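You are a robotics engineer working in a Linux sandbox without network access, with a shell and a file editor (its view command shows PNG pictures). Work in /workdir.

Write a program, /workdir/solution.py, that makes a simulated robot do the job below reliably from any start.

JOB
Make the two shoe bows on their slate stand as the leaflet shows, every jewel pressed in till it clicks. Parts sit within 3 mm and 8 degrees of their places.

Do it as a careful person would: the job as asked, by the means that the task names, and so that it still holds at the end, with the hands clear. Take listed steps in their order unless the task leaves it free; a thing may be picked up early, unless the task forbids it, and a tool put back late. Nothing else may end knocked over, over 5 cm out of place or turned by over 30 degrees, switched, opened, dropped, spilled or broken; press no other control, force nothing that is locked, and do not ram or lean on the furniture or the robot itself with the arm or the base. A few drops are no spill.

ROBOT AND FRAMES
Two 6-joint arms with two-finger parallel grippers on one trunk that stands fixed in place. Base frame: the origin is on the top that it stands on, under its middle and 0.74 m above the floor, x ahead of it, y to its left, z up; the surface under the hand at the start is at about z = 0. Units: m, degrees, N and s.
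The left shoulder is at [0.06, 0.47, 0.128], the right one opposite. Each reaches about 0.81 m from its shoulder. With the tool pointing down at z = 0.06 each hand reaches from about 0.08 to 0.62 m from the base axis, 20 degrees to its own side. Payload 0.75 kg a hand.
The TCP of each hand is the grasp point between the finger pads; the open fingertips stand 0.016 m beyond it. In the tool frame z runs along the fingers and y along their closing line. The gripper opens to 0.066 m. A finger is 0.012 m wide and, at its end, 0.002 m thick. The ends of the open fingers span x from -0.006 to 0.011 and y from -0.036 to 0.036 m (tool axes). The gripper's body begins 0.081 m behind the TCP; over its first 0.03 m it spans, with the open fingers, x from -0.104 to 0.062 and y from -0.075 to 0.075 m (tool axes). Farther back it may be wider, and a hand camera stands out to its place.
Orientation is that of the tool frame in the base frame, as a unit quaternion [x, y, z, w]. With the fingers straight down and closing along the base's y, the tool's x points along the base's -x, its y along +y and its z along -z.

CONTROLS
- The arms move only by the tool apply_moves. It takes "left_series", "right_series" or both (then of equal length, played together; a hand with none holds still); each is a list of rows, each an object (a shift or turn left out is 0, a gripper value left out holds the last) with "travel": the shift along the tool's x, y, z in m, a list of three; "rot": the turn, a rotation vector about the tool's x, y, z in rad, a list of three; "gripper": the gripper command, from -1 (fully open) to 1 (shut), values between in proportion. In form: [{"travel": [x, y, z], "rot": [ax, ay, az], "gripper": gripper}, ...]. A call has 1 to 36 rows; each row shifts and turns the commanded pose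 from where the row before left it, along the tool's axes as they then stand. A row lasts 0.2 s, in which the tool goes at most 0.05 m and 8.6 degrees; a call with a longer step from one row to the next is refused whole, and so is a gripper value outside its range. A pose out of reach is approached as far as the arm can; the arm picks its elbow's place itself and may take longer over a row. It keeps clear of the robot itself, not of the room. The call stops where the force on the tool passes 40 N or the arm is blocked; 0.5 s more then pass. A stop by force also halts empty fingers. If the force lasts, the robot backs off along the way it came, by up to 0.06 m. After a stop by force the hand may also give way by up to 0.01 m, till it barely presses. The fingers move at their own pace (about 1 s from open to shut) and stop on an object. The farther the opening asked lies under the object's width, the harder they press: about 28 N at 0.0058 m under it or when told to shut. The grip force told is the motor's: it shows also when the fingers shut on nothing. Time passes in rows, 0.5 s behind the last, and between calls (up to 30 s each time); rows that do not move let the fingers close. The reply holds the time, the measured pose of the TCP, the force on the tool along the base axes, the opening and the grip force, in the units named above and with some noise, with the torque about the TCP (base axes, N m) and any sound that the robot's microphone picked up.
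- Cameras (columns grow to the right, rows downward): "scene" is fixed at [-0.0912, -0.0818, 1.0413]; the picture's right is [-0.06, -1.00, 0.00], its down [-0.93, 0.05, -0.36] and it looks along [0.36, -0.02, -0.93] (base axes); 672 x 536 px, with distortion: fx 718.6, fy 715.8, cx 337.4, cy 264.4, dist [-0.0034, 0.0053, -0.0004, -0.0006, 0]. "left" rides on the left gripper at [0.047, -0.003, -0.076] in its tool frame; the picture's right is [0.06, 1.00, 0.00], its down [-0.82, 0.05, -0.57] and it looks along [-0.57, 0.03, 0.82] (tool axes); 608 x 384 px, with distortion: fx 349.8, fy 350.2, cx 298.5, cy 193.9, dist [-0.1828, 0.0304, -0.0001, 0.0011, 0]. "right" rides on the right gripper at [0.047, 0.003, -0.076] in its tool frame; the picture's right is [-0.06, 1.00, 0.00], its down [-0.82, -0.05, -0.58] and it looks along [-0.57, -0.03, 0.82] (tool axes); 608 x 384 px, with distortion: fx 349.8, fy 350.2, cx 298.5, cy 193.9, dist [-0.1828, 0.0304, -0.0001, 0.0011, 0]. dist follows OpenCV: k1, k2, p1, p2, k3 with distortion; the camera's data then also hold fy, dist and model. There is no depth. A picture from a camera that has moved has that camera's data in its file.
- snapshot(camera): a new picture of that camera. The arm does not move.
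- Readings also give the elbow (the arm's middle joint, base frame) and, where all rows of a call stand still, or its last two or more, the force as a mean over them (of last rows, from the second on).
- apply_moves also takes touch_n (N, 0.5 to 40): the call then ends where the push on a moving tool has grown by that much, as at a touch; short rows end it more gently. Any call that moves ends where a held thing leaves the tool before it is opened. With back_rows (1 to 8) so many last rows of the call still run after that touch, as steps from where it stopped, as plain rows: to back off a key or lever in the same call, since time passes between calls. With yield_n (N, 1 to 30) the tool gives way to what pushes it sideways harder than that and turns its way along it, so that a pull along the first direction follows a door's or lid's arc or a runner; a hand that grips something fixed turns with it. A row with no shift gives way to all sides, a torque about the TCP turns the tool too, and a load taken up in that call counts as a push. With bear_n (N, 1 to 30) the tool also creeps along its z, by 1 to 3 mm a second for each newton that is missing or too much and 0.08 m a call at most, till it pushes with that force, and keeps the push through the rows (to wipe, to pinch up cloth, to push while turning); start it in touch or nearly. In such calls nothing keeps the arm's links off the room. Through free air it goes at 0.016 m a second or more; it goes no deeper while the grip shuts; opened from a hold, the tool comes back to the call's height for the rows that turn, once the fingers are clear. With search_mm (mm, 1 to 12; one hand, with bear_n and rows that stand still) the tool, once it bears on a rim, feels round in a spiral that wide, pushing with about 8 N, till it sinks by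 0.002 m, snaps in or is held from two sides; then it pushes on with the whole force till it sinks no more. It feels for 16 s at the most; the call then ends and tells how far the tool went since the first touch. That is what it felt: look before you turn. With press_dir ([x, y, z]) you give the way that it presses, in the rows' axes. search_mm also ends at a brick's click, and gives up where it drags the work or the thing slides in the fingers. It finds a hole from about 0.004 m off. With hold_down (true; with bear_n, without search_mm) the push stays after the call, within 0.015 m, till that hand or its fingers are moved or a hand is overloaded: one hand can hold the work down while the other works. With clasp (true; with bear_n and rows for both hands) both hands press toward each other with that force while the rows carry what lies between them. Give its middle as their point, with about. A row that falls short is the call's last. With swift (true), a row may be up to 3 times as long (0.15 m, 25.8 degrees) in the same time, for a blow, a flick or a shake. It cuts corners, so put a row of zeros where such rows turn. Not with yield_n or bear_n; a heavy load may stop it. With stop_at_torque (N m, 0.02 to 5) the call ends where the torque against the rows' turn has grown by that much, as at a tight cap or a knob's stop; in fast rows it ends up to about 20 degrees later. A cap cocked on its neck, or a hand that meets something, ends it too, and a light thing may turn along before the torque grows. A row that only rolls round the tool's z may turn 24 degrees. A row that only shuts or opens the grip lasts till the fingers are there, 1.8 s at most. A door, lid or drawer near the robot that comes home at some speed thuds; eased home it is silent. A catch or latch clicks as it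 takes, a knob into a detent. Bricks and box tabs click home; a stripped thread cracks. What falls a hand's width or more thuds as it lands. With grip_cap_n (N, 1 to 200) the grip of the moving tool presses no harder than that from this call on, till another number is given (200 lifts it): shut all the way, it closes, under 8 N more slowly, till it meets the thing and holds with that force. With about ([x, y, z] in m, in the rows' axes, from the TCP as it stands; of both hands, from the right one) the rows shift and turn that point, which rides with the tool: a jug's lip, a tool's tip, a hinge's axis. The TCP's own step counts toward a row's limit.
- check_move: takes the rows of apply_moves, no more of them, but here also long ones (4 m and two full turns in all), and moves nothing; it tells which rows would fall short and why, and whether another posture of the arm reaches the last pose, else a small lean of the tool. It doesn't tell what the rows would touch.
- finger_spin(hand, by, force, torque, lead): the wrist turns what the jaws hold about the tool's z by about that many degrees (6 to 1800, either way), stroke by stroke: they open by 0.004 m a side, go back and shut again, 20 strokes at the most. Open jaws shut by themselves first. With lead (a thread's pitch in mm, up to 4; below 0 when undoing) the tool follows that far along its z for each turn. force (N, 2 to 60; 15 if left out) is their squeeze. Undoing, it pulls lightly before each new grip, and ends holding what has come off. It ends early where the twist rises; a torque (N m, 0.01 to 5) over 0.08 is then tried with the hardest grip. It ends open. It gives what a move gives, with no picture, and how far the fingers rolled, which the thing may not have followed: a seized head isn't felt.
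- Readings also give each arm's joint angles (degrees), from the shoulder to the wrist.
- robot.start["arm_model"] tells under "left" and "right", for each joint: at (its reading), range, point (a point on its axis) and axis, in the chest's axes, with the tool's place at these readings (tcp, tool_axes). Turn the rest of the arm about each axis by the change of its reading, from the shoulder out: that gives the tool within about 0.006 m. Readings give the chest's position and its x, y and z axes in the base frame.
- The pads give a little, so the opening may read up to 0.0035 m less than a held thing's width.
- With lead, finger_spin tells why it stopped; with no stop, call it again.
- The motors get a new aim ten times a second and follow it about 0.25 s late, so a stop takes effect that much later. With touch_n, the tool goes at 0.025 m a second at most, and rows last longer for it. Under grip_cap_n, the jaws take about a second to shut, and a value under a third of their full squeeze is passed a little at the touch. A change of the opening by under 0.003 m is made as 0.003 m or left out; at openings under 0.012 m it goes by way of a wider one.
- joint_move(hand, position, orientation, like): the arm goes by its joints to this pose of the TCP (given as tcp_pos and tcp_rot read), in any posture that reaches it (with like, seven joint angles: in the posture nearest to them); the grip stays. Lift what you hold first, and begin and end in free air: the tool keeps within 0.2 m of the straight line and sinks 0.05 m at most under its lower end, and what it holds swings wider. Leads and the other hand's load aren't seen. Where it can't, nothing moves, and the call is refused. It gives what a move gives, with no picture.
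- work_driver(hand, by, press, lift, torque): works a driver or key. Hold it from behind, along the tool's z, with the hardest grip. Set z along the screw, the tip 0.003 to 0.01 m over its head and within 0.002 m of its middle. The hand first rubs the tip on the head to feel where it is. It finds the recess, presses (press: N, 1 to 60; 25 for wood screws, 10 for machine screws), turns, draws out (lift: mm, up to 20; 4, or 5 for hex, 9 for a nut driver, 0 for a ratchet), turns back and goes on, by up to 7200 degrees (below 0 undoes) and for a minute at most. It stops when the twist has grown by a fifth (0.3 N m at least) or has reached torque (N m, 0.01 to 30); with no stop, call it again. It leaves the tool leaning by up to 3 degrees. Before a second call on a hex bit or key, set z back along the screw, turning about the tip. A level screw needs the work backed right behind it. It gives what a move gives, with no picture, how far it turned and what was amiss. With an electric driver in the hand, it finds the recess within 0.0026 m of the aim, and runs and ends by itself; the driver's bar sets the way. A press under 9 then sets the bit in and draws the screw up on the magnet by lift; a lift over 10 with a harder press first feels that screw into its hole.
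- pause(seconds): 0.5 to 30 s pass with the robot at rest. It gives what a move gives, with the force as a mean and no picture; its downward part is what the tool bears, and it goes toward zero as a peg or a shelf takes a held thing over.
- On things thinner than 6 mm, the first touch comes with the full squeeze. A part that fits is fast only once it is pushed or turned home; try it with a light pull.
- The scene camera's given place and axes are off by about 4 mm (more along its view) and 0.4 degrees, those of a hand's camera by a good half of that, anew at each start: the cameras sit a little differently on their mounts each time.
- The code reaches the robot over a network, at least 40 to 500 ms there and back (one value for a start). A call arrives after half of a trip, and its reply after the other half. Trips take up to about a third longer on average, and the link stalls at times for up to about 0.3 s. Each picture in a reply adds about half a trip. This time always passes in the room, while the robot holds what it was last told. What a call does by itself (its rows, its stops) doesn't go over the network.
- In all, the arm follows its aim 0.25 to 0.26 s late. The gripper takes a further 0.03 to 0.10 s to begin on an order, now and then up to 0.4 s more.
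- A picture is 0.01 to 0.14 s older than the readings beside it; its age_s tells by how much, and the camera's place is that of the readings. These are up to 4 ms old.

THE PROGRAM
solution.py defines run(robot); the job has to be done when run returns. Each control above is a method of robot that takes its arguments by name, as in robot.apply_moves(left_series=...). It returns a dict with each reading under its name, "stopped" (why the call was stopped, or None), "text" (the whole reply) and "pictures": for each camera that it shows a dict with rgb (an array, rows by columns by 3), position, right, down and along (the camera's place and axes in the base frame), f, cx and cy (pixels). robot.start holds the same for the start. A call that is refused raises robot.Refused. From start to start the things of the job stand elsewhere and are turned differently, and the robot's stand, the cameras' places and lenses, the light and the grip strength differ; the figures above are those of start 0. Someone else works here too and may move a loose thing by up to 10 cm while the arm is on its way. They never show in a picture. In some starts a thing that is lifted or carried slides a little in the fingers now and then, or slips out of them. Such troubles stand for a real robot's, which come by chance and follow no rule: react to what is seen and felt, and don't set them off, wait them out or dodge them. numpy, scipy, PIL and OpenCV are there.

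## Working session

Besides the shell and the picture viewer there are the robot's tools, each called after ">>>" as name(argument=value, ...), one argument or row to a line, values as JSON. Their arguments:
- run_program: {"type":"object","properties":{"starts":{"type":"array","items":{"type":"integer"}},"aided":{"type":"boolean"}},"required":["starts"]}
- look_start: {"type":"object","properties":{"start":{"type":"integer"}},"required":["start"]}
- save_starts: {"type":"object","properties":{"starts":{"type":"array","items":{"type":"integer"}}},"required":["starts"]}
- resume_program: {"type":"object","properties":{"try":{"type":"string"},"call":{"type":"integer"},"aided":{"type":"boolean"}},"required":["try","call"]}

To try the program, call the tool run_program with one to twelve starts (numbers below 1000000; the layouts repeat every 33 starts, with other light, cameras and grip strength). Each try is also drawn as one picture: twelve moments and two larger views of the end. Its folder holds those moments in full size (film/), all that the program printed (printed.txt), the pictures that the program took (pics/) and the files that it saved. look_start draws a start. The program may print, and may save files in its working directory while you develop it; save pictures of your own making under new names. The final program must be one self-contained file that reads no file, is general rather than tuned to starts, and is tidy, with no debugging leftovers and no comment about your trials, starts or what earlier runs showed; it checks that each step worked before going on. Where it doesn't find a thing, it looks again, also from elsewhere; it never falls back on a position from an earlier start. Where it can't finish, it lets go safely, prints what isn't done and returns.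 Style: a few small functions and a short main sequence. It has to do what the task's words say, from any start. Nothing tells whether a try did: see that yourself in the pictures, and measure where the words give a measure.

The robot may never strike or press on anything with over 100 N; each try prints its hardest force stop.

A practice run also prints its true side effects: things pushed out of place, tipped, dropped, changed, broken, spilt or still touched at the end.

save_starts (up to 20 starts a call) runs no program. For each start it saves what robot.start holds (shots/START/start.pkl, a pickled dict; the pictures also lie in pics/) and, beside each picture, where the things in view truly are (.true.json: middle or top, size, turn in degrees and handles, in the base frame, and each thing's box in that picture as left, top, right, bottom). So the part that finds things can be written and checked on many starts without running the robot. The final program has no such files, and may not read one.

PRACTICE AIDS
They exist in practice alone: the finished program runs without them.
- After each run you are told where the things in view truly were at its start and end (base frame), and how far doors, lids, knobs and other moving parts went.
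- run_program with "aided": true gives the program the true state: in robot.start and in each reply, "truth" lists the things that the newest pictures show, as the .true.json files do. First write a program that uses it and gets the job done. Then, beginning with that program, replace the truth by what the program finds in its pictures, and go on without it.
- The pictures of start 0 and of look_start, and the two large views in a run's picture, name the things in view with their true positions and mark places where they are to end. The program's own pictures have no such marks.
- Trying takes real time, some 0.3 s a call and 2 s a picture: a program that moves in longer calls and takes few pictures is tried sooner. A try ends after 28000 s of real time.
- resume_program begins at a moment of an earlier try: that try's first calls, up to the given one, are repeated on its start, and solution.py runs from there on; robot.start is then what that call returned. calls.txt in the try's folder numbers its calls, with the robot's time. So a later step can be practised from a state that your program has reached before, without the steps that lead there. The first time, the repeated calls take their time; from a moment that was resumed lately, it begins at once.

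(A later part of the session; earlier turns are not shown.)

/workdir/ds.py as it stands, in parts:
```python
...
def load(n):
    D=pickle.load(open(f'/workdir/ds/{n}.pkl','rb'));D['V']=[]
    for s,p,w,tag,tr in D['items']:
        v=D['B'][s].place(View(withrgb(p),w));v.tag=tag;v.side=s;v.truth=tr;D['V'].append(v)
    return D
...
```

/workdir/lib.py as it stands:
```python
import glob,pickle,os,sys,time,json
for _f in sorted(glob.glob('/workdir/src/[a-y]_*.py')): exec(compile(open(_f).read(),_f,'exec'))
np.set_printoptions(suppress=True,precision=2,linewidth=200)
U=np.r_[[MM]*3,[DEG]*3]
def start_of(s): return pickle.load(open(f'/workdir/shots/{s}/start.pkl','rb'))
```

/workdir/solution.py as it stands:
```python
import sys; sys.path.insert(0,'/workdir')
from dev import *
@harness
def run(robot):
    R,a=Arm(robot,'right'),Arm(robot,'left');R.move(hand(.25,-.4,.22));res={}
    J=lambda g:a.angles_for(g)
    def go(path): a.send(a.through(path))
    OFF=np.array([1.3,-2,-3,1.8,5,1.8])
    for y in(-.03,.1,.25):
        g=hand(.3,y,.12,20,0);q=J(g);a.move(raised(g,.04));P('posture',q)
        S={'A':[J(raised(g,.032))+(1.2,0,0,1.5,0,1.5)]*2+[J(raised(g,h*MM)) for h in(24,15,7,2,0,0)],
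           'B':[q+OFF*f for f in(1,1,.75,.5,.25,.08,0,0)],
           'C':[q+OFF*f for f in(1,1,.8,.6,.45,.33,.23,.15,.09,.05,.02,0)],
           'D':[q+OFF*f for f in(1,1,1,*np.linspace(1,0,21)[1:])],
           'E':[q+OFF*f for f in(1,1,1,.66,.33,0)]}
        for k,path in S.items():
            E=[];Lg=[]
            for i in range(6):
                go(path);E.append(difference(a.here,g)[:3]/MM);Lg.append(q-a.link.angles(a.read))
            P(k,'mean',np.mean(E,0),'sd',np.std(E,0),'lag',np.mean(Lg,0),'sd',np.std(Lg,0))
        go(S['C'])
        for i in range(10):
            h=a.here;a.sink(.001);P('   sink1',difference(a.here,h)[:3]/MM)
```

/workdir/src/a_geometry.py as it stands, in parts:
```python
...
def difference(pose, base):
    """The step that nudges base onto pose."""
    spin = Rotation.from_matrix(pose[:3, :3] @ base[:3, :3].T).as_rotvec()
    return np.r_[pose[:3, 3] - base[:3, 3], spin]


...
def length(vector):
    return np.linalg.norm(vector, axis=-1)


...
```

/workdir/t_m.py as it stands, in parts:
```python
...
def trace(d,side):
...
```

```bash
cd /workdir; cat src/k_plan.py src/l_work.py src/m_job.py; cat tap.py rp.py
```

```text
# ------------------------------------------------------- choosing how to grip

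Move = namedtuple("Move", "arm start end grip width opening final")
PITCHES = np.array([hand(0, 0, 0, 0, pitch) for pitch in range(0, 360, 5)])
DEPTHS = np.array([5, 3.5, 2, 0.5, -1, -2]) * MM
REGRIP = 7


def grip_pose(kind, grip, pitch, depth):
    x, y, yaw = kind.grips[grip][:3]
    return shift(x * MM, y * MM, kind.waist) @ turn(Z, yaw) @ PITCHES[pitch] @ shift(z=DEPTHS[depth])


class Stance:
    """A pose of a part, and the cost of holding it there by each arm, grip, pitch and depth."""

    def __init__(self, arms, kind, pose, ground, lean_limit, clearance):
        self.pose, self.onward = pose, 0
        self.cost = np.full((len(arms), len(kind.grips), len(PITCHES), len(DEPTHS)), np.inf)
        self.spin = np.zeros_like(self.cost)
        for spin, grip, pitch, lean in self.choices(kind, lean_limit):
            poses = (pose @ turn(Z, spin) @ grip_pose(kind, grip, pitch, depth) for depth in range(len(DEPTHS)))
            tips = next(poses)
            strains = np.array([arm.strain(tips) for arm in arms])
            if strains.min() == math.inf:
                continue
            widths = np.array(kind.grips[grip][3:]) * MM
            for depth, tips in enumerate(chain([tips], poses)):
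                if all(ground.room(tips, width, 1) > clearance for width in widths):
                    crowded = ground.room(tips, widths[1], 3) < 0
                    cost = (strains[:, None] + (2 * lean / lean_limit) ** 2 + (tips[2, 1] / 0.15) ** 2
                            + 2 * crowded + (DEPTHS[0] - DEPTHS[depth:]) / (3 * MM))
                    entry = np.s_[:, grip, pitch, depth:]
                    self.spin[entry][cost < self.cost[entry]] = spin
                    self.cost[entry] = np.minimum(cost, self.cost[entry])
                    break
        self.leave, self.slack = self.cost, np.zeros(self.cost.shape, int)

    def choices(self, kind, lean_limit):
        for spin, grip in product(kind.turns, range(len(kind.grips))):
            up = (self.pose @ turn(Z, spin + kind.grips[grip][2]))[2, :3]
            if abs(up[1]) < (0.14 if len(kind.turns) > 2 else 0.35):
                leans = np.degrees(np.arccos(np.clip(-PITCHES[:, :3, 2] @ up, -1, 1)))
                yield from ((spin, grip, pitch, leans[pitch]) for pitch in np.flatnonzero(leans <= lean_limit))

    def allow(self, degrees):
        """Let the part be set down this far off the pose, to drop into it by itself."""
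        steps = np.arange(-(degrees // 5), degrees // 5 + 1)
        costs = np.array([np.roll(self.cost, -step, axis=2) + (step / 2) ** 2 for step in steps])
        self.leave, self.slack = costs.min(0), steps[costs.argmin(0)]


def clear_spots(arms, kind, ground):
    """Level, empty spots for setting a part down, those between the two arms first."""
    radius = length(kind.cloud[:, :2]).max() + 8 * MM if isinstance(kind, Plate) else 32 * MM
    disc = np.vstack([flat(circle(ring, 60)) for ring in np.linspace(0, radius / MM, 12)])
    spots = []
    for x in (0.14, 0.11, -0.16, -0.125):
        row = np.array([(x, arms[0].foot[1, 3] + y, 0) for y in sorted(np.arange(-0.3, 0.31, 0.02), key=abs)])
        for spot in row:
            heights = ground.heights(spot + disc, 1)
            if np.ptp(heights) < MM and all(length(spot[:2] - other[:2]) > 0.1 for other in spots):
                spots.append(spot + Z * heights.max())
    return sorted(spots, key=lambda spot: abs(spot[1] - arms[0].foot[1, 3]))[:5]


def resting_poses(kind, lean, spots):
    spins = (0, 90) if lean == 90 and kind is KNOT else (0,)
    period = 360 if lean == 90 else 360 // len(kind.turns)
    for spot, yaw, spin in product(spots, range(0, period, 30), spins):
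        attitude = turn(Z, yaw) @ turn(Y, lean) @ turn(Z, spin)
        middle = carry(attitude, kind.middle)
        yield shift(*spot - (middle[0], middle[1], lowest(kind, attitude))) @ attitude


def next_move(cell, part, goal):
    """The first move of the cheapest way to a goal: straight there, or by way of put-downs."""
    kind, arms, ground = part.kind, cell.arms, cell.ground(without=part)
    jewel = isinstance(kind, Jewel)
    start = Stance(arms, kind, part.pose, ground, 55, 2 * MM)
    final = Stance(arms, kind, goal, ground, 22 if jewel else 35, 2.3 * MM)
    ends, spots = [final], clear_spots(arms, kind, ground)
    total = lambda end: (start.cost + end.leave).min() + end.onward
    best = [] if jewel and tilt(part.pose) > 1 else [final]
    for layer, (lean, slack) in enumerate([(0, 20), (90, 10), (180, 10)] if jewel else [(0, 0), (0, 0)], 1):
        if best and total(best[0]) < REGRIP * layer + 3:
            break
        onward = np.min([end.leave + end.onward for end in ends], axis=0)
        for pose in resting_poses(kind, lean, spots):
            ends.append(Stance(arms, kind, pose, ground, 55, 2 * MM))
            ends[-1].onward = REGRIP + (ends[-1].cost + onward).min()
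            ends[-1].allow(slack)
            best = [min(best + ends[-1:], key=total)]
    if not best or total(best[0]) == math.inf:
        raise Trouble(f"no way is seen to bring the {kind.name} to its place")
    end = best[0]
    entry = arm, grip, pitch, depth = np.unravel_index((start.cost + end.leave).argmin(), start.cost.shape)
    let_go = arm, grip, (pitch + end.slack[entry]) % len(PITCHES), depth
    hold = grip_pose(kind, grip, pitch, depth)
    tips = end.pose @ turn(Z, end.spin[let_go]) @ grip_pose(kind, *let_go[1:])
    return Move(arms[arm], start.spin[entry], tips @ inverse(hold), hold,
                *np.array(kind.grips[grip][3:]) * MM, end is final)
# ----------------------------------------------------- measuring at close range

def follow(part, view, prior, pivot=None):
    """Bring a part's pose up to date with a view, and say whether it showed where it was thought."""
    kind = part.kind
    if isinstance(kind, Plate):
        fit = Fit(kind.outline, [view], part.pose, prior, (18, 10, 5, 3), pivot)
        pose, shown = fit.pose, fit.share > 0.45 and fit.matched > 15
    else:
        coarse, fine = ([Glimpse(view, part.middle, kind, blur * MM)] for blur in (0.7, 0.3))
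        pose = best_shift(kind, coarse, part.pose, lattice(5 * MM, MM), -1)[1]
        score, pose = polish(kind, fine, pose, [] if kind.round else [Z], False, -1)
        shown = score > 0.6
    if shown:
        part.pose = pose
    return shown


def follow_load(arm, view):
    """Measure how the part sits in the fingers."""
    part = arm.load
    part.pose = view.tips @ arm.held
    if not follow(part, view, trust((3, 0.7, 1.5), (1, 5, 2), view.tips), view.tips[:3, 3]):
        raise Trouble(f"the {part.kind.name} does not show in the fingers")
    arm.held = inverse(view.tips) @ part.pose


def follow_place(cell, place, view):
    """Measure the bow or the slate on which a place lies."""
    carrier = cell.part_at(place.carrier)
    for part in cell.parts:
        if part is not carrier and (not carrier or isinstance(part.kind, Jewel)):
            part.hide(view, 2 * MM)
    if carrier:
        carrier.pose = level(carrier.pose, carrier.place.height)
        shown = follow(carrier, view, trust((2, 2, 0.8), (0.5, 0.5, 4)))
    else:
        fit = Fit(slate_outline, [view], level(cell.slate, 0), trust((2, 2, 0.8), (0.3, 0.3, 0.7)),
                  (14, 8, 4, 3), carry(cell.slate, place.spot))
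        shown = fit.share > 0.45 and fit.matched > 15
        cell.slate = fit.pose if shown else cell.slate
    if not shown:
        raise Trouble(f"the place of the {place.kind.name} does not show where it was")


# ---------------------------------------------------------- picking and placing

SAG = 1.2 * MM  # by which the hand sinks while the fingers shut


def approach(cell, arm, tips, width=None):
    """Carry the hand over to a pose and come down on it."""
    arm.swoop(tips, *cell.way(arm, raised(tips, 32 * MM), cell.ground(without=arm.load)), width=width)


def lower(arm, tips, height, within):
    """Line up this far over a pose and sink onto it."""
    arm.settle(raised(tips, height), within)
    arm.sink(arm.here[2, 3] - tips[2, 3])


def let_go(arm, opening):
    arm.grip(opening)
    arm.load = None
    arm.move(raised(arm.here, 35 * MM))


def pick(cell, part, move):
    arm = move.arm
    cell.use(arm)
    part.pose = part.pose @ turn(Z, move.start)
    tips = part.pose @ move.grip
    approach(cell, arm, raised(tips, max(0.025, 0.012 - cell.ground().room(tips, Arm.OPEN, 3))), Arm.OPEN)
    view = arm.picture()
    for other in cell.parts:
        if other is not part:
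            other.hide(view, MM)
    if not follow(part, view, trust((3, 3, 1), (1.5, 1.5, 3)), part.middle):
        raise Trouble(f"the {part.kind.name} is no longer where it was seen")
    arm.grip(move.opening)
    lower(arm, raised(part.pose @ move.grip, SAG), 14 * MM, MM)
    arm.grip(0)
    if abs(arm.width + MM - move.width) > 2.5 * MM:
        let_go(arm, move.opening)
        raise Trouble(f"the fingers did not close squarely on the {part.kind.name}")
    slip = difference(inverse(part.pose @ move.grip) @ arm.here, np.eye(4)) * (1, 0, 1, 0, 1, 0)
    arm.load, arm.held = part, inverse(move.grip @ nudge(np.eye(4), slip))


def set_down(cell, arm, pose, opening):
    """Rest the load at a pose, or let it drop into the nearest way of lying, and look at it."""
    part, ground = arm.load, cell.ground(without=arm.load)
    part.pose = raised(pose, -ground.above(carry(pose, part.kind.cloud), 0))
    tips = part.pose @ inverse(arm.held)
    approach(cell, arm, raised(tips, 8 * MM))
    lower(arm, tips, 8 * MM, 2 * MM)
    let_go(arm, opening)
    if isinstance(part.kind, Jewel):
        spot = part.middle
        score, found = find_jewel([part.kind], cell.close_ups(spot), spot, ground, True)
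        if score < 0.7:
            raise Trouble(f"the {part.kind.name} did not stay where it was set down")
        part.pose = found.pose


def align(cell, arm, place, spin, height, within):
    """Hold the load this far over its place, by what the camera shows of both."""
    aim = lambda: raised(cell.goal(place) @ spin, height) @ inverse(arm.held)
    for _ in range(4):
        arm.settle(aim(), within)
        view = arm.picture()
        follow_load(arm, view)
        follow_place(cell, place, view)
        miss = difference(arm.load.pose, aim() @ arm.held)
        if length(miss[:2]) < 1.4 * within and length(miss[3:]) < 2 * DEG:
            return


def enter(cell, arm, place, spin):
    """Sink the load onto its post or into its ring, and say whether it has gone in."""
    part, goal = arm.load, cell.goal(place)
    bite = goal[2, 3] + place.bite
    arm.sink(part.pose[2, 3] - bite + MM)
    view = arm.picture()
    if place.carrier:
        arm.held = inverse(view.tips) @ raised(view.tips @ arm.held, bite - (view.tips @ arm.held)[2, 3])
    follow_load(arm, view)
    follow_place(cell, place, view)
    miss = part.pose[:3, 3] - cell.goal(place)[:3, 3]
    return length(miss[:2]) < 0.8 * MM if place.carrier else miss[2] < place.bite + 2.5 * MM


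def press(arm, most):
    """Press straight down till something snaps, the force is reached or the fingers slide."""
    snaps, depth, floor = arm.snaps, 0, arm.here[2, 3] - 3.5 * MM
    while arm.snaps == snaps and arm.force[2] < most and arm.here[2, 3] > floor and depth < 0.02:
        arm.sink(1.5 * MM)
        depth += 1.5 * MM
    arm.sink(-depth - 3 * MM)
    return arm.snaps > snaps


def press_from_above(cell, arm, part):
    """Press a jewel home with the tips of the shut fingers."""
    tips = arm.here
    tips[:3, 3] = carry(part.pose, 16 * MM * Z)
    tips = raised(tips, 6 * MM * abs(tips[2, 0]))
    arm.grip(0)
    lower(arm, tips, 4 * MM, 0.8 * MM)
    snapped = press(arm, 31)
    let_go(arm, 0)
    return snapped


def seat(cell, arm, place, move):
    """Put the load in its place, pressed in if it is a jewel, and check that it sits there."""
    part, snaps = arm.load, arm.snaps
    spin = level(inverse(cell.goal(place)) @ move.end, 0)
    spin[:3, 3] = 0
    hover = place.entry + 4 * MM
    approach(cell, arm, raised(move.end, hover + 12 * MM) @ inverse(arm.held))
    align(cell, arm, place, spin, hover + 12 * MM, 3 * MM)
    for _ in range(4):
        align(cell, arm, place, spin, hover, 0.45 * MM)
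        if enter(cell, arm, place, spin):
            break
        arm.move(raised(arm.here, 12 * MM))
    else:
        raise Trouble(f"the {part.kind.name} does not go in")
    if isinstance(part.kind, Plate):
        arm.sink(part.pose[2, 3] - cell.goal(place)[2, 3])
    else:
        press(arm, 24)
    let_go(arm, move.opening)
    arm.grip(Arm.OPEN)
    part.pose = cell.goal(place)
    shown = follow(part, arm.picture(), trust(2, (3, 3, 4)))
    miss = difference(part.pose, cell.goal(place))
    if isinstance(part.kind, Plate):
        done = shown and length(miss[:3]) < 4 * MM and length(miss[3:5]) < 4 * DEG
    else:
        done = arm.snaps > snaps or (shown and length(miss[:2]) < 2 * MM and press_from_above(cell, arm, part))
    if not done:
        raise Trouble(f"the {part.kind.name} does not sit in its place")
    part.place = place


def bring(cell, part, place):
    """Take a part to its place, setting it down on the way as often as a new grip is needed."""
    for _ in range(6):
        move = next_move(cell, part, cell.goal(place))
        pick(cell, part, move)
        if move.final:
            return seat(cell, move.arm, place, move)
        set_down(cell, move.arm, move.end, move.opening)
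    raise Trouble(f"the {part.kind.name} does not come to lie as it should")
# -------------------------------------------------------------------- the job

def next_pair(cell, step):
    """The part and place to deal with next in a step, pairing them from right to left."""
    pairs = []
    for kind in KINDS:
        loose = sorted((part for part in cell.parts if part.kind is kind and not part.place),
                       key=lambda part: part.middle[1])
        pairs += zip(loose, [place for place in step if place.kind is kind and not cell.part_at(place)])
    if not pairs:
        raise Trouble(f"a {next(place for place in step if not cell.part_at(place)).kind.name} is not to be seen")
    side = cell.active.sign
    return min(pairs, key=lambda pair: (tilt(pair[0].pose) > 25, -side * pair[0].middle[1]))


def free_hand(cell):
    """Set down whatever the working hand holds, and lift the hand clear."""
    arm = cell.active
    if arm.load and arm.width > 8 * MM:
        arm.move(raised(arm.here, 30 * MM))
        part, ground = arm.load, cell.ground(without=arm.load)
        for spot, yaw in product(clear_spots(cell.arms, part.kind, ground), (0, 45, -45, 90, -90)):
            pose = turn(Z, yaw) @ arm.here @ arm.held
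            pose = shift(*spot - carry(pose, part.kind.middle)) @ pose
            if arm.strain(pose @ inverse(arm.held)) < 6:
                return set_down(cell, arm, pose, Arm.OPEN)
    let_go(arm, max(arm.width, 0.03))


def recover(cell, count):
    """After a mishap: empty the hand, and look the whole table over from new angles."""
    try:
        free_hand(cell)
    except Trouble:
        let_go(cell.active, max(cell.active.width, 0.03))
    arms = sorted(cell.arms, key=lambda arm: arm is not cell.active)
    cell.take_stock([view for arm in arms for view in cell.tour(arm, (20, -20, 0)[count % 3])])


def do_step(cell, step, mishaps):
    while not all(map(cell.part_at, step)):
        try:
            bring(cell, *next_pair(cell, step))
        except Trouble as trouble:
            mishaps.append(trouble)
            if len(mishaps) > 12:
                raise
            recover(cell, len(mishaps))
"""Development only: record calls for offline replay."""
import pickle,glob,os,copy
import numpy as np
def strip(r):
    r=dict(r)
    if r.get('pictures'): r['pictures']={c:{k:v for k,v in p.items() if k!='rgb'} for c,p in r['pictures'].items()}
    return r
class Tap:
    def __init__(s,robot):
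        s._r=robot;s.start=robot.start;s.Refused=robot.Refused;s.f=open('tap.pkl','wb');s.n=0;s.truth={};s.last=None
        pickle.dump(robot.start,s.f);s.f.flush();s.last=robot.start.get('truth')
    def __getattr__(s,name):
        fn=getattr(s._r,name)
        def call(**kw):
            try: r=fn(**kw)
            except s.Refused as e:
                pickle.dump((name,kw,str(e)),s.f);s.f.flush();raise
            s.n+=1;pickle.dump((name,kw,strip(r)),s.f);s.f.flush()
            if r.get('truth'): s.last=r['truth']
            return r
        return call
def read(d):
    import cv2
    f=open(d+'/tap.pkl','rb');st=pickle.load(f);L=[]
    while True:
        try: L.append(pickle.load(f))
        except Exception: break
    fs=sorted([f for f in glob.glob(d+'/pics/*.png') if not os.path.basename(f).startswith('000_')],key=lambda f:int(os.path.basename(f).split('_')[0]))
    k=0
    for name,kw,r in L:
        if isinstance(r,dict) and r.get('pictures'):
            for c,p in r['pictures'].items():
                if k<len(fs): p['file']=fs[k];k+=1
    return st,L
def withrgb(p):
    import cv2
    return dict(p,rgb=cv2.imread(p['file'])[...,::-1].copy())
class End(BaseException): pass
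class Replay:
    class Refused(Exception): pass
    def __init__(s,d): s.start,s.L=read(d);s.n=0;s.last=s.start.get('truth');s.file=None
    def __getattr__(s,name):
        def call(**kw):
            if s.n>=len(s.L): raise End('log over')
            n,k,r=s.L[s.n]
            if n!=name or (name=='snapshot' and k!=kw) or (name=='apply_moves' and set(k)!=set(kw)): raise End(f'call {s.n}: {name} {list(kw)} but log has {n} {list(k)}')
            s.n+=1
            if isinstance(r,str): raise s.Refused(r)
            if r.get('truth'): s.last=r['truth']
            if r.get('pictures'):
                s.file=list(r['pictures'].values())[0]['file'];r=dict(r,pictures={c:withrgb(p) for c,p in r['pictures'].items()})
            return r
        return call
import sys,os,shutil
d=os.path.abspath(sys.argv[1]);os.makedirs(d+'/replay',exist_ok=True);os.chdir(d+'/replay');sys.path.insert(0,'/workdir')
import tap
ns={};exec(open(d+'/solution.py').read(),ns)
try: ns['run'](tap.Replay(d))
except tap.End as e: print('end',e)
```

View /workdir/start0/pics/000_scene.png

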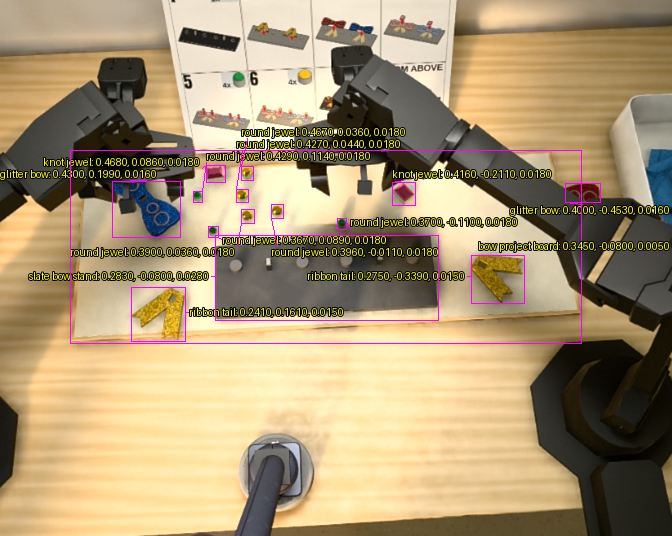

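```bash
cd /workdir; cat solution.py; ls runs/016*; head -c 1500 runs/016_start0/calls.txt 2>/dev/null || head -c 1500 runs/016*/calls.txt; cat t_m.py; tail -3 runs/015*/log.txt; python3 -c "
import pickle
s=pickle.load(open('shots/0/start.pkl','rb'));print(s['arm_model']['left']['range'],s['arm_model']['left']['at'])"
```

```text
import sys; sys.path.insert(0,'/workdir')
from dev import *
@harness
def run(robot):
    R,a=Arm(robot,'right'),Arm(robot,'left');R.move(hand(.25,-.4,.22));res={}
    J=lambda g:a.angles_for(g)
    def go(path): a.send(a.through(path))
    OFF=np.array([1.3,-2,-3,1.8,5,1.8])
    for y in(-.03,.1,.25):
        g=hand(.3,y,.12,20,0);q=J(g);a.move(raised(g,.04));P('posture',q)
        S={'A':[J(raised(g,.032))+(1.2,0,0,1.5,0,1.5)]*2+[J(raised(g,h*MM)) for h in(24,15,7,2,0,0)],
           'B':[q+OFF*f for f in(1,1,.75,.5,.25,.08,0,0)],
           'C':[q+OFF*f for f in(1,1,.8,.6,.45,.33,.23,.15,.09,.05,.02,0)],
           'D':[q+OFF*f for f in(1,1,1,*np.linspace(1,0,21)[1:])],
           'E':[q+OFF*f for f in(1,1,1,.66,.33,0)]}
        for k,path in S.items():
            E=[];Lg=[]
            for i in range(6):
                go(path);E.append(difference(a.here,g)[:3]/MM);Lg.append(q-a.link.angles(a.read))
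            P(k,'mean',np.mean(E,0),'sd',np.std(E,0),'lag',np.mean(Lg,0),'sd',np.std(Lg,0))
        go(S['C'])
        for i in range(10):
            h=a.here;a.sink(.001);P('   sink1',difference(a.here,h)[:3]/MM)
runs/016_start0:
calls.txt
film
film.png
log.txt
pics
printed.txt
solution.py
tap.pkl

runs/016_start1:
calls.txt
film
film.png
log.txt
pics
printed.txt
solution.py
tap.pkl

runs/016_start2:
calls.txt
film
film.png
log.txt
pics
printed.txt
solution.py
tap.pkl
1 2.3 s apply_moves
2 4.1 s apply_moves
3 6.4 s apply_moves
4 8.7 s apply_moves
5 11.1 s apply_moves
6 13.5 s apply_moves
7 15.8 s apply_moves
8 18.2 s apply_moves
9 20.7 s apply_moves
10 23.2 s apply_moves
11 25.7 s apply_moves
12 28.2 s apply_moves
13 30.7 s apply_moves
14 33.3 s apply_moves
15 36.6 s apply_moves
16 39.9 s apply_moves
17 43.2 s apply_moves
18 46.5 s apply_moves
19 49.9 s apply_moves
20 53.2 s apply_moves
21 58.7 s apply_moves
22 64.2 s apply_moves
23 69.8 s apply_moves
24 75.3 s apply_moves
25 80.9 s apply_moves
26 86.4 s apply_moves
27 88.5 s apply_moves
28 90.6 s apply_moves
29 92.7 s apply_moves
30 94.8 s apply_moves
31 97.0 s apply_moves
32 99.1 s apply_moves
33 102.4 s apply_moves
34 103.3 s apply_moves
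35 104.2 s apply_moves
36 105.2 s apply_moves
37 106.1 s apply_moves
38 107.0 s apply_moves
39 107.9 s apply_moves
40 108.8 s apply_moves
41 109.7 s apply_moves
42 110.6 s apply_moves
43 111.6 s apply_moves
44 113.1 s apply_moves
45 115.4 s apply_moves
46 117.7 s apply_moves
47 120.0 s apply_moves
48 122.3 s apply_moves
49 124.7 s apply_moves
50 127.0 s apply_moves
51 129.3 s apply_moves
52 131.6 s apply_moves
53 133.9 s apply_moves
54 136.2 s apply_moves
55 138.5 s apply_moves
56 140.8 s apply_moves
57 144.0 s apply_moves
58 147.1 s apply_moves
59 150.2 s apply_moves
60 153.3 s apply_moves
61 156.5 s apply_moves
62 159.6 s apply_moves
63 164.9 s apply_moves
64 170.2 s apply_moves
65 175.5 s apply_moves
66 180.9 s apply_moves
67 186.2 s apply_moves
68 1from lib import *
from tap import *
def trace(d,side):
    st,L=read(d);lk=Linkage(st['arm_model'][side],st['chest position']);aim=read_pose(st,side);out=[];lens=None
    v=View(st['pictures'][side],.066);lens=inverse(aim)@v.read
    for n,(name,kw,r) in enumerate(L,1):
        if name=='apply_moves' and side+'_series' in kw:
            path=[]
            for row in kw[side+'_series']:
                aim=aim@nudge(np.eye(4),np.r_[row['travel'],row['rot']]);path.append(lk.angles(aim))
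            out.append((n,r['time_s'],len(path),np.array(path),lk.angles(read_pose(r,side)),r[side+'_ft_force'],aim,read_pose(r,side)))
        elif name=='snapshot' and kw['camera']==side:
            p=r['pictures'][side];c=shift(*p['position']);c[:3,:3]=Rotation.from_matrix(np.stack([p[k] for k in('right','down','along')],1)).as_matrix();rp=c@inverse(lens)
            out.append((n,None,0,lk.angles(aim)[None],lk.angles(rp),None,aim,rp))
    return out
if __name__=='__main__':
    last=None
    for n,t,k,path,q,F,aim,rp in trace(sys.argv[1],sys.argv[2]):
        if int(sys.argv[3])<=n<=int(sys.argv[4]): print(n,t,k,'cmd',path[-1],'lag',path[-1]-q,'moved',q-last if last is not None else '',F)
        last=q
[[-175.0, 175.0], [-104.0, 70.0], [0.0, 0.0], [2.0, 178.0], [-175.0, 175.0], [-105.0, 126.0], [-175.0, 175.0]] [51.12, 12.23, 0.0, 70.86, 0.02, 97.81, 50.86]tail: option used in invalid context -- 3
```

```bash
cd /workdir; head -120 runs/015_start0/log.txt
```

```text
  3       pic 1
  5       pic 2
  7       pic 3
  9       pic 4
 11       pic 5
 13       pic 6
 15       pic 7
 17       pic 8
 19       pic 9
 21       pic 10
 24       pic 11
 26       pic 12
 28       pic 13
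 30       pic 14
 32       pic 15
 34       pic 16
 36       pic 17
 38       pic 18
 40       pic 19
 42       pic 20
 42 learn failed
 42 STOCK 3s missing [] 
      tail [4.7 -238.8 10.0 y-31.7 t1.0] 
      tail [-22.4 230.0 9.6 y-120.8 t0.5] 
      red bow [116.6 -373.0 10.7 y77.7 t0.9] 
      blue bow [146.9 279.1 10.1 y38.4 t0.2] 
      knot jewel [185.7 166.0 10.0 y6.0 t0.0] 
      knot jewel [133.2 -130.0 10.0 y127.0 t0.0] 
      green jewel [146.3 194.0 10.0 y0.0 t0.0] 
      green jewel [178.2 -122.8 10.0 y0.0 t0.0] 
      green jewel [84.3 169.0 10.0 y0.0 t0.0] 
      green jewel [87.3 -29.2 10.0 y0.0 t0.0] 
      yellow jewel [184.2 115.8 10.0 y0.0 t0.0] 
      yellow jewel [107.2 116.0 10.0 y0.0 t0.0] 
      yellow jewel [113.0 68.8 10.0 y0.0 t0.0] 
      yellow jewel [144.3 123.8 10.0 y0.0 t0.0]
 42 MOVE tail [-22.4 230.0 9.6 y-120.8 t0.5] left final [17.5 83.0 21.1 y-90.0 t0.0] lean 0 -> 0 grip [ 19.7 -32.7   2.5] 0.1s
 43       swoop [ 2.18 -1.35  5.22 -0.53 -0.42 -0.25] el102
 44       pic 21
 44     follow tail True sh0.80/96 d [ 0.84 -1.12  0.77 -0.58  1.63  0.84] [-21.6 228.9 10.4 y-119.9 t2.2] T[-42 241  15] y-121 t0
 45       grip 36.0 -> 35.8 [-58.8  228.3   41.49] F [ 0.5 -0.6  1.5]
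 46       swoop [-0.18 -0.62  0.   -0.09  0.01  0.06] el102
 47       sink 14.0 [-60.23 226.8   15.71] F [-0.7 -0.4  1.2] snaps 0
 48       grip 0.0 -> 22.1 [-60.24 227.16  14.1 ] F [ 0.2 -0.1  7.5]
 48   picked; tips in part [ 19.88 -33.14   2.34]
 49       swoop [-0.36  0.14 -1.68  0.31 -0.32 -0.04] el50
 50       swoop [-0.3  -0.53 -0.36  0.09  0.34  0.13] el49
 51       pic 22
 51     follow tail True sh0.81/62 d [-0.4  -0.2   0.29  0.55 -1.39  0.24] [16.5 81.8 62.2 y-89.7 t1.3] T[-6 82 65] y-90 t2
 51     place [17.6 83.0 21.2 y-90.0 t0.0] sh1.00/27 MISS [-1.08 -1.23 40.96]
 52       swoop [ 0.77  0.75 -0.59  0.09 -0.19  0.05] el51
 53       swoop [-0.31 -0.69  0.69 -0.21  0.22  0.08] el51
 54       swoop [-0.57  0.43 -0.63  0.29 -0.04 -0.15] el51
 55       pic 23
 55     follow tail True sh0.78/61 d [-0.3  -0.18  0.5   0.33 -0.36 -0.12] [16.6 82.6 50.7 y-90.3 t0.8] T[-6 83 53] y-90 t2
 55     place [17.8 82.8 21.4 y-90.0 t0.0] sh1.00/25 MISS [-1.23 -0.17 29.31]
 56       swoop [-0.01 -0.16 -0.16  0.11 -0.02 -0.17] el51
 57       pic 24
 57     follow tail True sh0.74/58 d [ 0.08  0.02 -0.07 -0.02 -0.02  0.05] [17.8 82.1 50.7 y-90.0 t0.1] T[-5 83 53] y-90 t1
 57     place [17.7 82.8 21.4 y-90.0 t0.0] sh1.00/25 MISS [ 0.05 -0.68 29.31]
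 58       swoop [ 0.36  0.26 -2.95 -0.01 -0.17  0.2 ] el51
 59       swoop [-0.34 -0.19 -0.   -0.09  0.39  0.03] el51
 60       pic 25
 60     follow tail True sh0.76/59 d [-0.   -0.03 -0.01  0.02 -0.1  -0.05] [17.0 82.1 50.2 y-89.9 t0.2] T[-5 83 53] y-90 t1
 60     place [17.5 82.8 21.2 y-90.0 t0.0] sh1.00/25 MISS [-0.44 -0.78 28.97]
 61       swoop [ 0.6   0.54  0.07  0.22 -0.02  0.06] el51
 62       swoop [-1.13 -0.7  -0.34  0.09 -0.04 -0.28] el51
 63       swoop [ 0.26  0.83 -1.56  0.08  0.09  0.05] el51
 64       swoop [ 0.89 -0.08 -0.62 -0.13 -0.07  0.28] el51
 65       pic 26
 65     follow tail True sh0.76/59 d [ 0.04 -0.02  0.02 -0.2   0.1   0.01] [18.2 82.5 50.0 y-89.7 t0.3] T[-4 83 53] y-90 t1
 65     place [17.7 82.8 21.3 y-90.0 t0.0] sh1.00/25 MISS [ 0.49 -0.34 28.68]
 66       sink 10.7 [-14.51  63.37  45.54] F [ 1.1 -1.4  1.3] snaps 0
 67       pic 27
 67     follow tail True sh0.78/61 d [ 0.05 -0.07  0.56 -0.   -0.53  0.  ] [17.5 82.2 42.9 y-89.9 t0.8] T[-5 83 45] y-90 t1
 67     place [17.6 82.7 21.3 y-90.0 t0.0] sh0.96/25 MISS [-0.15 -0.45 21.57]
 67   enter False
 69       swoop [ 0.37 -0.14  3.01 -0.25 -0.15 -0.11] el50
 70       swoop [ 0.09  0.74  2.81 -0.03 -0.11 -0.11] el50
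 71       swoop [-0.12 -0.95 -0.06 -0.07  0.12  0.13] el50
 72       swoop [-0.9   0.49 -2.36  0.27  0.19 -0.26] el50
 73       swoop [-0.06  0.49 -3.73  0.06  0.04  0.18] el51
 74       swoop [-0.67 -0.22  0.07  0.06  0.03 -0.12] el50
 75       pic 28
 75     follow tail True sh0.77/59 d [-0.06 -0.01 -0.63 -0.03  0.73 -0.11] [16.3 82.0 49.9 y-90.2 t0.8] T[-6 83 53] y-90 t2
 75     place [17.5 82.8 21.1 y-90.0 t0.0] sh1.00/26 MISS [-1.22 -0.79 28.8 ]
 76       swoop [ 1.1   0.12  1.33 -0.19 -0.09  0.09] el51
 77       swoop [-0.8  -0.36  2.32 -0.09 -0.08 -0.03] el51
 78       swoop [ 0.16  0.37 -1.21 -0.1   0.05  0.06] el51
 79       pic 29
 79     follow tail True sh0.76/59 d [ 0.    0.02 -0.05  0.1  -0.25 -0.03] [17.4 83.0 49.1 y-89.9 t0.3] T[-5 83 52] y-90 t1
 79     place [17.7 82.8 21.2 y-90.0 t0.0] sh1.00/25 MISS [-0.26  0.18 27.84]
 80       sink 9.8 [-14.62  63.61  45.19] F [0.3 0.3 1.2] snaps 0
 81       pic 30
 81     follow tail True sh0.76/59 d [ 0.02  0.03  0.61  0.19 -0.63  0.05] [17.4 82.2 43.2 y-90.0 t1.1] T[-5 83 45] y-90 t1
 81     place [17.6 82.7 21.3 y-90.0 t0.0] sh1.00/25 MISS [-0.15 -0.5  21.94]
 81   enter False
 83       swoop [ 0.05 -0.21  1.58 -0.01 -0.18 -0.09] el51
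 84       swoop [0.65 0.05 2.5  0.05 0.17 0.16] el50
 85       swoop [-0.14  0.04 -2.97 -0.05  0.06 -0.04] el51
 86       swoop [-0.74 -0.34 -0.58  0.06  0.07 -0.11] el51
 87       pic 31
 87     follow tail True sh0.74/58 d [-0.01 -0.08 -0.33 -0.1   0.59 -0.02] [16.7 82.0 49.6 y-90.2 t0.5] T[-6 82 52] y-90 t1
 87     place [17.6 83.0 21.4 y-90.0 t0.0] sh1.00/27 MISS [-0.97 -0.93 28.29]
 88       swoop [ 1.25  1.1  -2.21  0.21 -0.23  0.16] el51
 89       swoop [-0.38  0.13  1.59  0.16  0.1  -0.25] el51
 90       swoop [-0.47  0.24 -1.1  -0.09  0.07  0.39] el51
 91       pic 32
 91     follow tail True sh0.72/56 d [ 0.01  0.01 -0.05  0.16 -0.35 -0.12] [16.7 82.9 49.5 y-89.7 t0.4] T[-6 83 52] y-90 t1
 91     place [17.6 82.9 21.4 y-89.9 t0.0] sh1.00/25 MISS [-0.89 -0.06 28.17]
 92       swoop [-0.69 -0.46  0.8  -0.19  0.02 -0.28] el51
 93       swoop [ 0.79 -0.36  3.78 -0.2   0.12 -0.01] el50
 94       swoop [ 0.92  0.08  1.06  0.07 -0.18  0.07] el51
 95       swoop [-0.2   0.58 -5.14 -0.05 -0.18 -0.14] el52
 96       swoop [-0.39  0.31  0.37  0.01  0.16  0.17] el51
 97       pic 33
 97     follow tail True sh0.77/59 d [ 0.08 -0.09 -0.19 -0.44  0.47 -0.01] [17.1 82.8 50.8 y-89.8 t0.6] T[-5 83 54] y-90 t1
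 97     place [17.6 82.8 21.2 y-90.0 t0.0] sh1.00/25 MISS [-0.54 -0.01 29.54]
 98       sink 11.5 [-14.78  63.29  47.19] F [ 0.6 -0.4  1.7] snaps 0
 99       pic 34
```

```bash
cd /workdir; sed -n '/^ 7[0-9] /p' runs/015_start9/log.txt | head -40; cat > /tmp/lag.py <<'E'
import sys;sys.path.insert(0,'/workdir')
from t_m import *
for d in ['runs/015_start0','runs/015_start1','runs/015_start9']:
  for side in('left','right'):
    T=[t for t in trace(d,side) if t[2]]
    L=np.array([[length(difference(t[6],t[7])[:3])/MM,length(difference(t[6],t[7])[3:])/DEG] for t in T])
    print(d,side,len(L),np.percentile(L,[50,90,99,100],axis=0).T.ravel())
E
python3 /tmp/lag.py; for d in runs/015*; do tail -n 2 $d/log.txt; done
```

```text
 71       pic 27
 73       pic 28
 75       pic 29
 77       pic 30
 79       pic 31
runs/015_start0 left 99 [  4.59 251.46 390.38 428.36   0.47  25.97  88.18 110.64]
runs/015_start0 right 49 [ 5.71 27.29 29.79 31.4   0.72  1.07  1.34  1.53]
runs/015_start1 left 57 [ 3.17 10.04 15.29 15.81  0.57  1.3   1.97  2.03]
runs/015_start1 right 108 [ 5.15  8.03 11.56 11.97  0.76  1.13  1.36  1.51]
runs/015_start9 left 59 [ 16.77 284.88 372.28 382.35   1.13  42.53  75.2   76.26]
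runs/015_start9 right 45 [ 4.16  8.67 10.47 10.5   0.69  1.33  1.47  1.51]

232 END real 568s cpu 22s

253 END real 716s cpu 16s

176 END real 378s cpu 23s
```

```bash
cd /workdir; cat > /tmp/lag2.py <<'E'
import sys;sys.path.insert(0,'/workdir')
from t_m import *
for d,side in [('runs/015_start0','right'),('runs/015_start0','left'),('runs/015_start9','left'),('runs/015_start1','left')]:
    T=[t for t in trace(d,side) if t[2]];last=0
    for n,t,k,path,q,F,aim,rp in T:
        l=length(difference(aim,rp)[:3])/MM
        if l>last+7 and l>13 and last<35: print(d,side,n,'lag %.0f'%l,'\n',path,'\n read',q, rp[:3,3])
        last=l
E
python3 /tmp/lag2.py
```

```text
runs/015_start0 right 193 lag 27 
 [[48.35 28.55 86.96  5.27 83.65 26.17]
 [49.14 29.3  83.56  6.95 89.83 27.52]
 [49.14 29.3  83.56  6.95 89.83 27.52]
 [47.93 29.86 84.34  5.46 88.49 25.85]
 [47.93 30.53 85.18  5.47 87.   25.66]
 [47.92 31.16 85.88  5.48 85.68 25.48]
 [47.92 31.57 86.29  5.5  84.86 25.38]
 [47.92 31.74 86.45  5.5  84.54 25.33]
 [47.92 31.74 86.45  5.5  84.54 25.33]] 
 read [48.14 29.55 84.08  5.91 88.76 26.15] [ 0.28 -0.2   0.09]
runs/015_start0 right 196 lag 28 
 [[47.94 29.93 83.85  5.51 89.87 25.42]
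 [46.35 30.42 79.67  6.13 91.1  31.52]
 [44.99 31.11 75.3   6.6  92.18 37.84]
 [43.84 32.01 70.71  6.89 93.18 44.37]
 [42.9  33.16 65.83  6.97 94.15 51.09]
 [42.14 34.59 60.58  6.81 95.17 57.97]
 [41.57 36.37 54.83  6.36 96.33 64.99]
 [41.57 36.37 54.83  6.36 96.33 64.99]] 
 read [ 41.71  36.2   49.81   6.94 101.49  65.59] [ 0.38 -0.15  0.2 ]
runs/015_start0 left 130 lag 13 
 [[ -80.26   38.09   73.5    -6.17   72.   -103.93]] 
 read [ -80.23   39.47   73.86   -6.22   71.97 -103.99] [0.12 0.02 0.05]
runs/015_start0 left 131 lag 233 
 [[ -80.06   35.86   69.97   -6.26   78.04 -103.7 ]
 [ -79.91   34.3    65.46   -6.28   84.37 -103.57]
 [ -79.82   33.48   59.87   -6.24   91.04 -103.52]
 [ -79.79   33.54   52.93   -6.17   98.17 -103.57]
 [ -79.81   34.73   44.14   -6.09  106.01 -103.73]
 [ -79.89   37.71   32.16   -6.04  115.23 -104.09]
 [ -80.02   46.76    8.35   -6.5   130.18 -105.28]
 [ -76.21   43.52   15.4    -3.97  124.61  -95.33]
 [ -72.55   42.75   17.87   -1.72  121.11  -85.95]
 [ -69.09   43.41   17.84    0.49  118.68  -76.85]
 [ -65.83   45.49   15.31    2.75  117.34  -67.88]
 [ -62.8    49.93    8.35    5.19  118.08  -58.82]
 [ -62.84   45.89   23.41    4.62  107.19  -60.58]
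 [ -62.87   45.89   30.56    4.32  100.16  -61.87]
 [ -62.91   47.34   34.94    4.1    94.41  -62.99]] 
 read [ -79.84   41.91   18.48   -5.77  124.48 -104.62] [0.12 0.03 0.31]
runs/015_start9 left 59 lag 15 
 [[-59.84  31.2   76.51  -5.18  75.14  96.22]] 
 read [-59.69  32.63  77.26  -4.77  74.99  96.15] [0.26 0.09 0.09]
runs/015_start9 left 65 lag 17 
 [[-82.39  59.44  35.26  -5.9   88.26  72.71]] 
 read [-82.42  61.06  35.36  -5.28  88.65  72.59] [ 0.11 -0.08  0.04]
runs/015_start9 left 66 lag 91 
 [[-82.39  55.59  35.85  -5.75  91.86  72.46]
 [-82.39  52.43  35.06  -5.62  96.16  72.17]
 [-82.38  50.02  32.8   -5.54 101.17  71.81]
 [-82.38  48.54  28.78  -5.53 107.01  71.39]
 [-82.38  48.44  22.13  -5.62 114.09  70.82]
 [-82.37  52.12   8.05  -6.06 124.8   69.77]
 [-80.7   48.58  14.54  -6.07 122.01  63.83]
 [-78.99  46.29  18.54  -6.17 120.46  57.78]
 [-77.25  44.55  21.48  -6.29 119.42  51.7 ]
 [-75.48  43.15  23.75  -6.43 118.7   45.61]
 [-73.68  42.03  25.53  -6.57 118.21  39.53]
 [-71.86  41.12  26.91  -6.73 117.91  33.46]
 [-70.02  40.41  27.93  -6.88 117.75  27.39]
 [-68.17  39.88  28.65  -7.05 117.73  21.32]
 [-66.3   39.52  29.08  -7.21 117.83  15.25]
 [-64.42  39.32  29.22  -7.39 118.05   9.18]
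 [-62.54  39.29  29.09  -7.57 118.39   3.1 ]
 [-60.65  39.42  28.67  -7.75 118.84  -3.  ]
 [-58.76  39.72  27.97  -7.95 119.4   -9.12]
 [-56.88  40.21  26.95  -8.16 120.1  -15.27]
 [-55.    40.9   25.58  -8.38 120.95 -21.45]
 [-53.14  41.81  23.81  -8.63 121.97 -27.69]
 [-51.29  42.99  21.53  -8.91 123.21 -33.99]
 [-49.46  44.53  18.59  -9.23 124.76 -40.38]
 [-47.65  46.63  14.58  -9.65 126.81 -46.92]
 [-45.87  49.99   8.05 -10.28 130.08 -53.81]
 [-45.88  46.33  20.95  -9.28 120.94 -52.09]
 [-45.88  45.92  27.46  -8.88 114.9  -51.18]
 [-45.89  46.68  31.73  -8.68 109.91 -50.53]] 
 read [-48.7   45.54  16.9   -8.66 125.98 -43.24] [0.34 0.11 0.29]
runs/015_start9 left 136 lag 33 
 [[-47.4   32.77  75.43   7.97  54.85 -29.82]
 [-46.59  32.22  74.8    8.67  58.28 -36.46]
 [-45.65  31.81  73.99   9.02  61.81 -42.74]
 [-44.56  31.52  73.01   9.09  65.4  -48.71]
 [-43.33  31.35  71.91   8.91  69.01 -54.43]
 [-41.96  31.28  70.7    8.52  72.61 -59.94]
 [-40.46  31.29  69.42   7.95  76.16 -65.3 ]
 [-40.46  31.29  69.42   7.95  76.16 -65.3 ]] 
 read [-40.32  35.47  68.91   7.58  73.71 -65.8 ] [0.44 0.18 0.1 ]
runs/015_start1 left 41 lag 14 
 [[-48.22  34.64  70.11   6.35  56.38  -3.49]
 [-47.83  34.22  69.79   7.45  59.18 -10.82]
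 [-47.44  33.87  69.45   8.54  61.96 -18.16]
 [-47.05  33.56  69.1    9.64  64.69 -25.51]
 [-46.66  33.31  68.73  10.74  67.39 -32.85]
 [-46.26  33.1   68.37  11.85  70.05 -40.2 ]
 [-45.85  32.93  68.    12.95  72.66 -47.55]
 [-45.85  32.93  68.    12.95  72.66 -47.55]] 
 read [-45.87  34.4   68.33  12.85  72.48 -47.39] [0.43 0.15 0.12]
runs/015_start1 left 72 lag 15 
 [[-69.35  39.52  68.24  12.1   71.12  85.54]] 
 read [-69.42  40.7   69.11  12.53  71.    85.2 ] [0.27 0.03 0.06]
runs/015_start1 left 93 lag 14 
 [[-48.01  34.41  70.68   5.99  55.9   -2.82]
 [-47.65  34.03  70.28   7.16  58.78 -10.27]
 [-47.3   33.7   69.85   8.32  61.62 -17.73]
 [-46.95  33.43  69.42   9.5   64.42 -25.2 ]
 [-46.61  33.2   68.98  10.67  67.18 -32.67]
 [-46.25  33.02  68.53  11.85  69.89 -40.16]
 [-45.89  32.89  68.09  13.03  72.56 -47.64]
 [-45.89  32.89  68.09  13.03  72.56 -47.64]] 
 read [-46.06  33.89  69.1   13.16  71.87 -47.64] [0.43 0.15 0.12]
```

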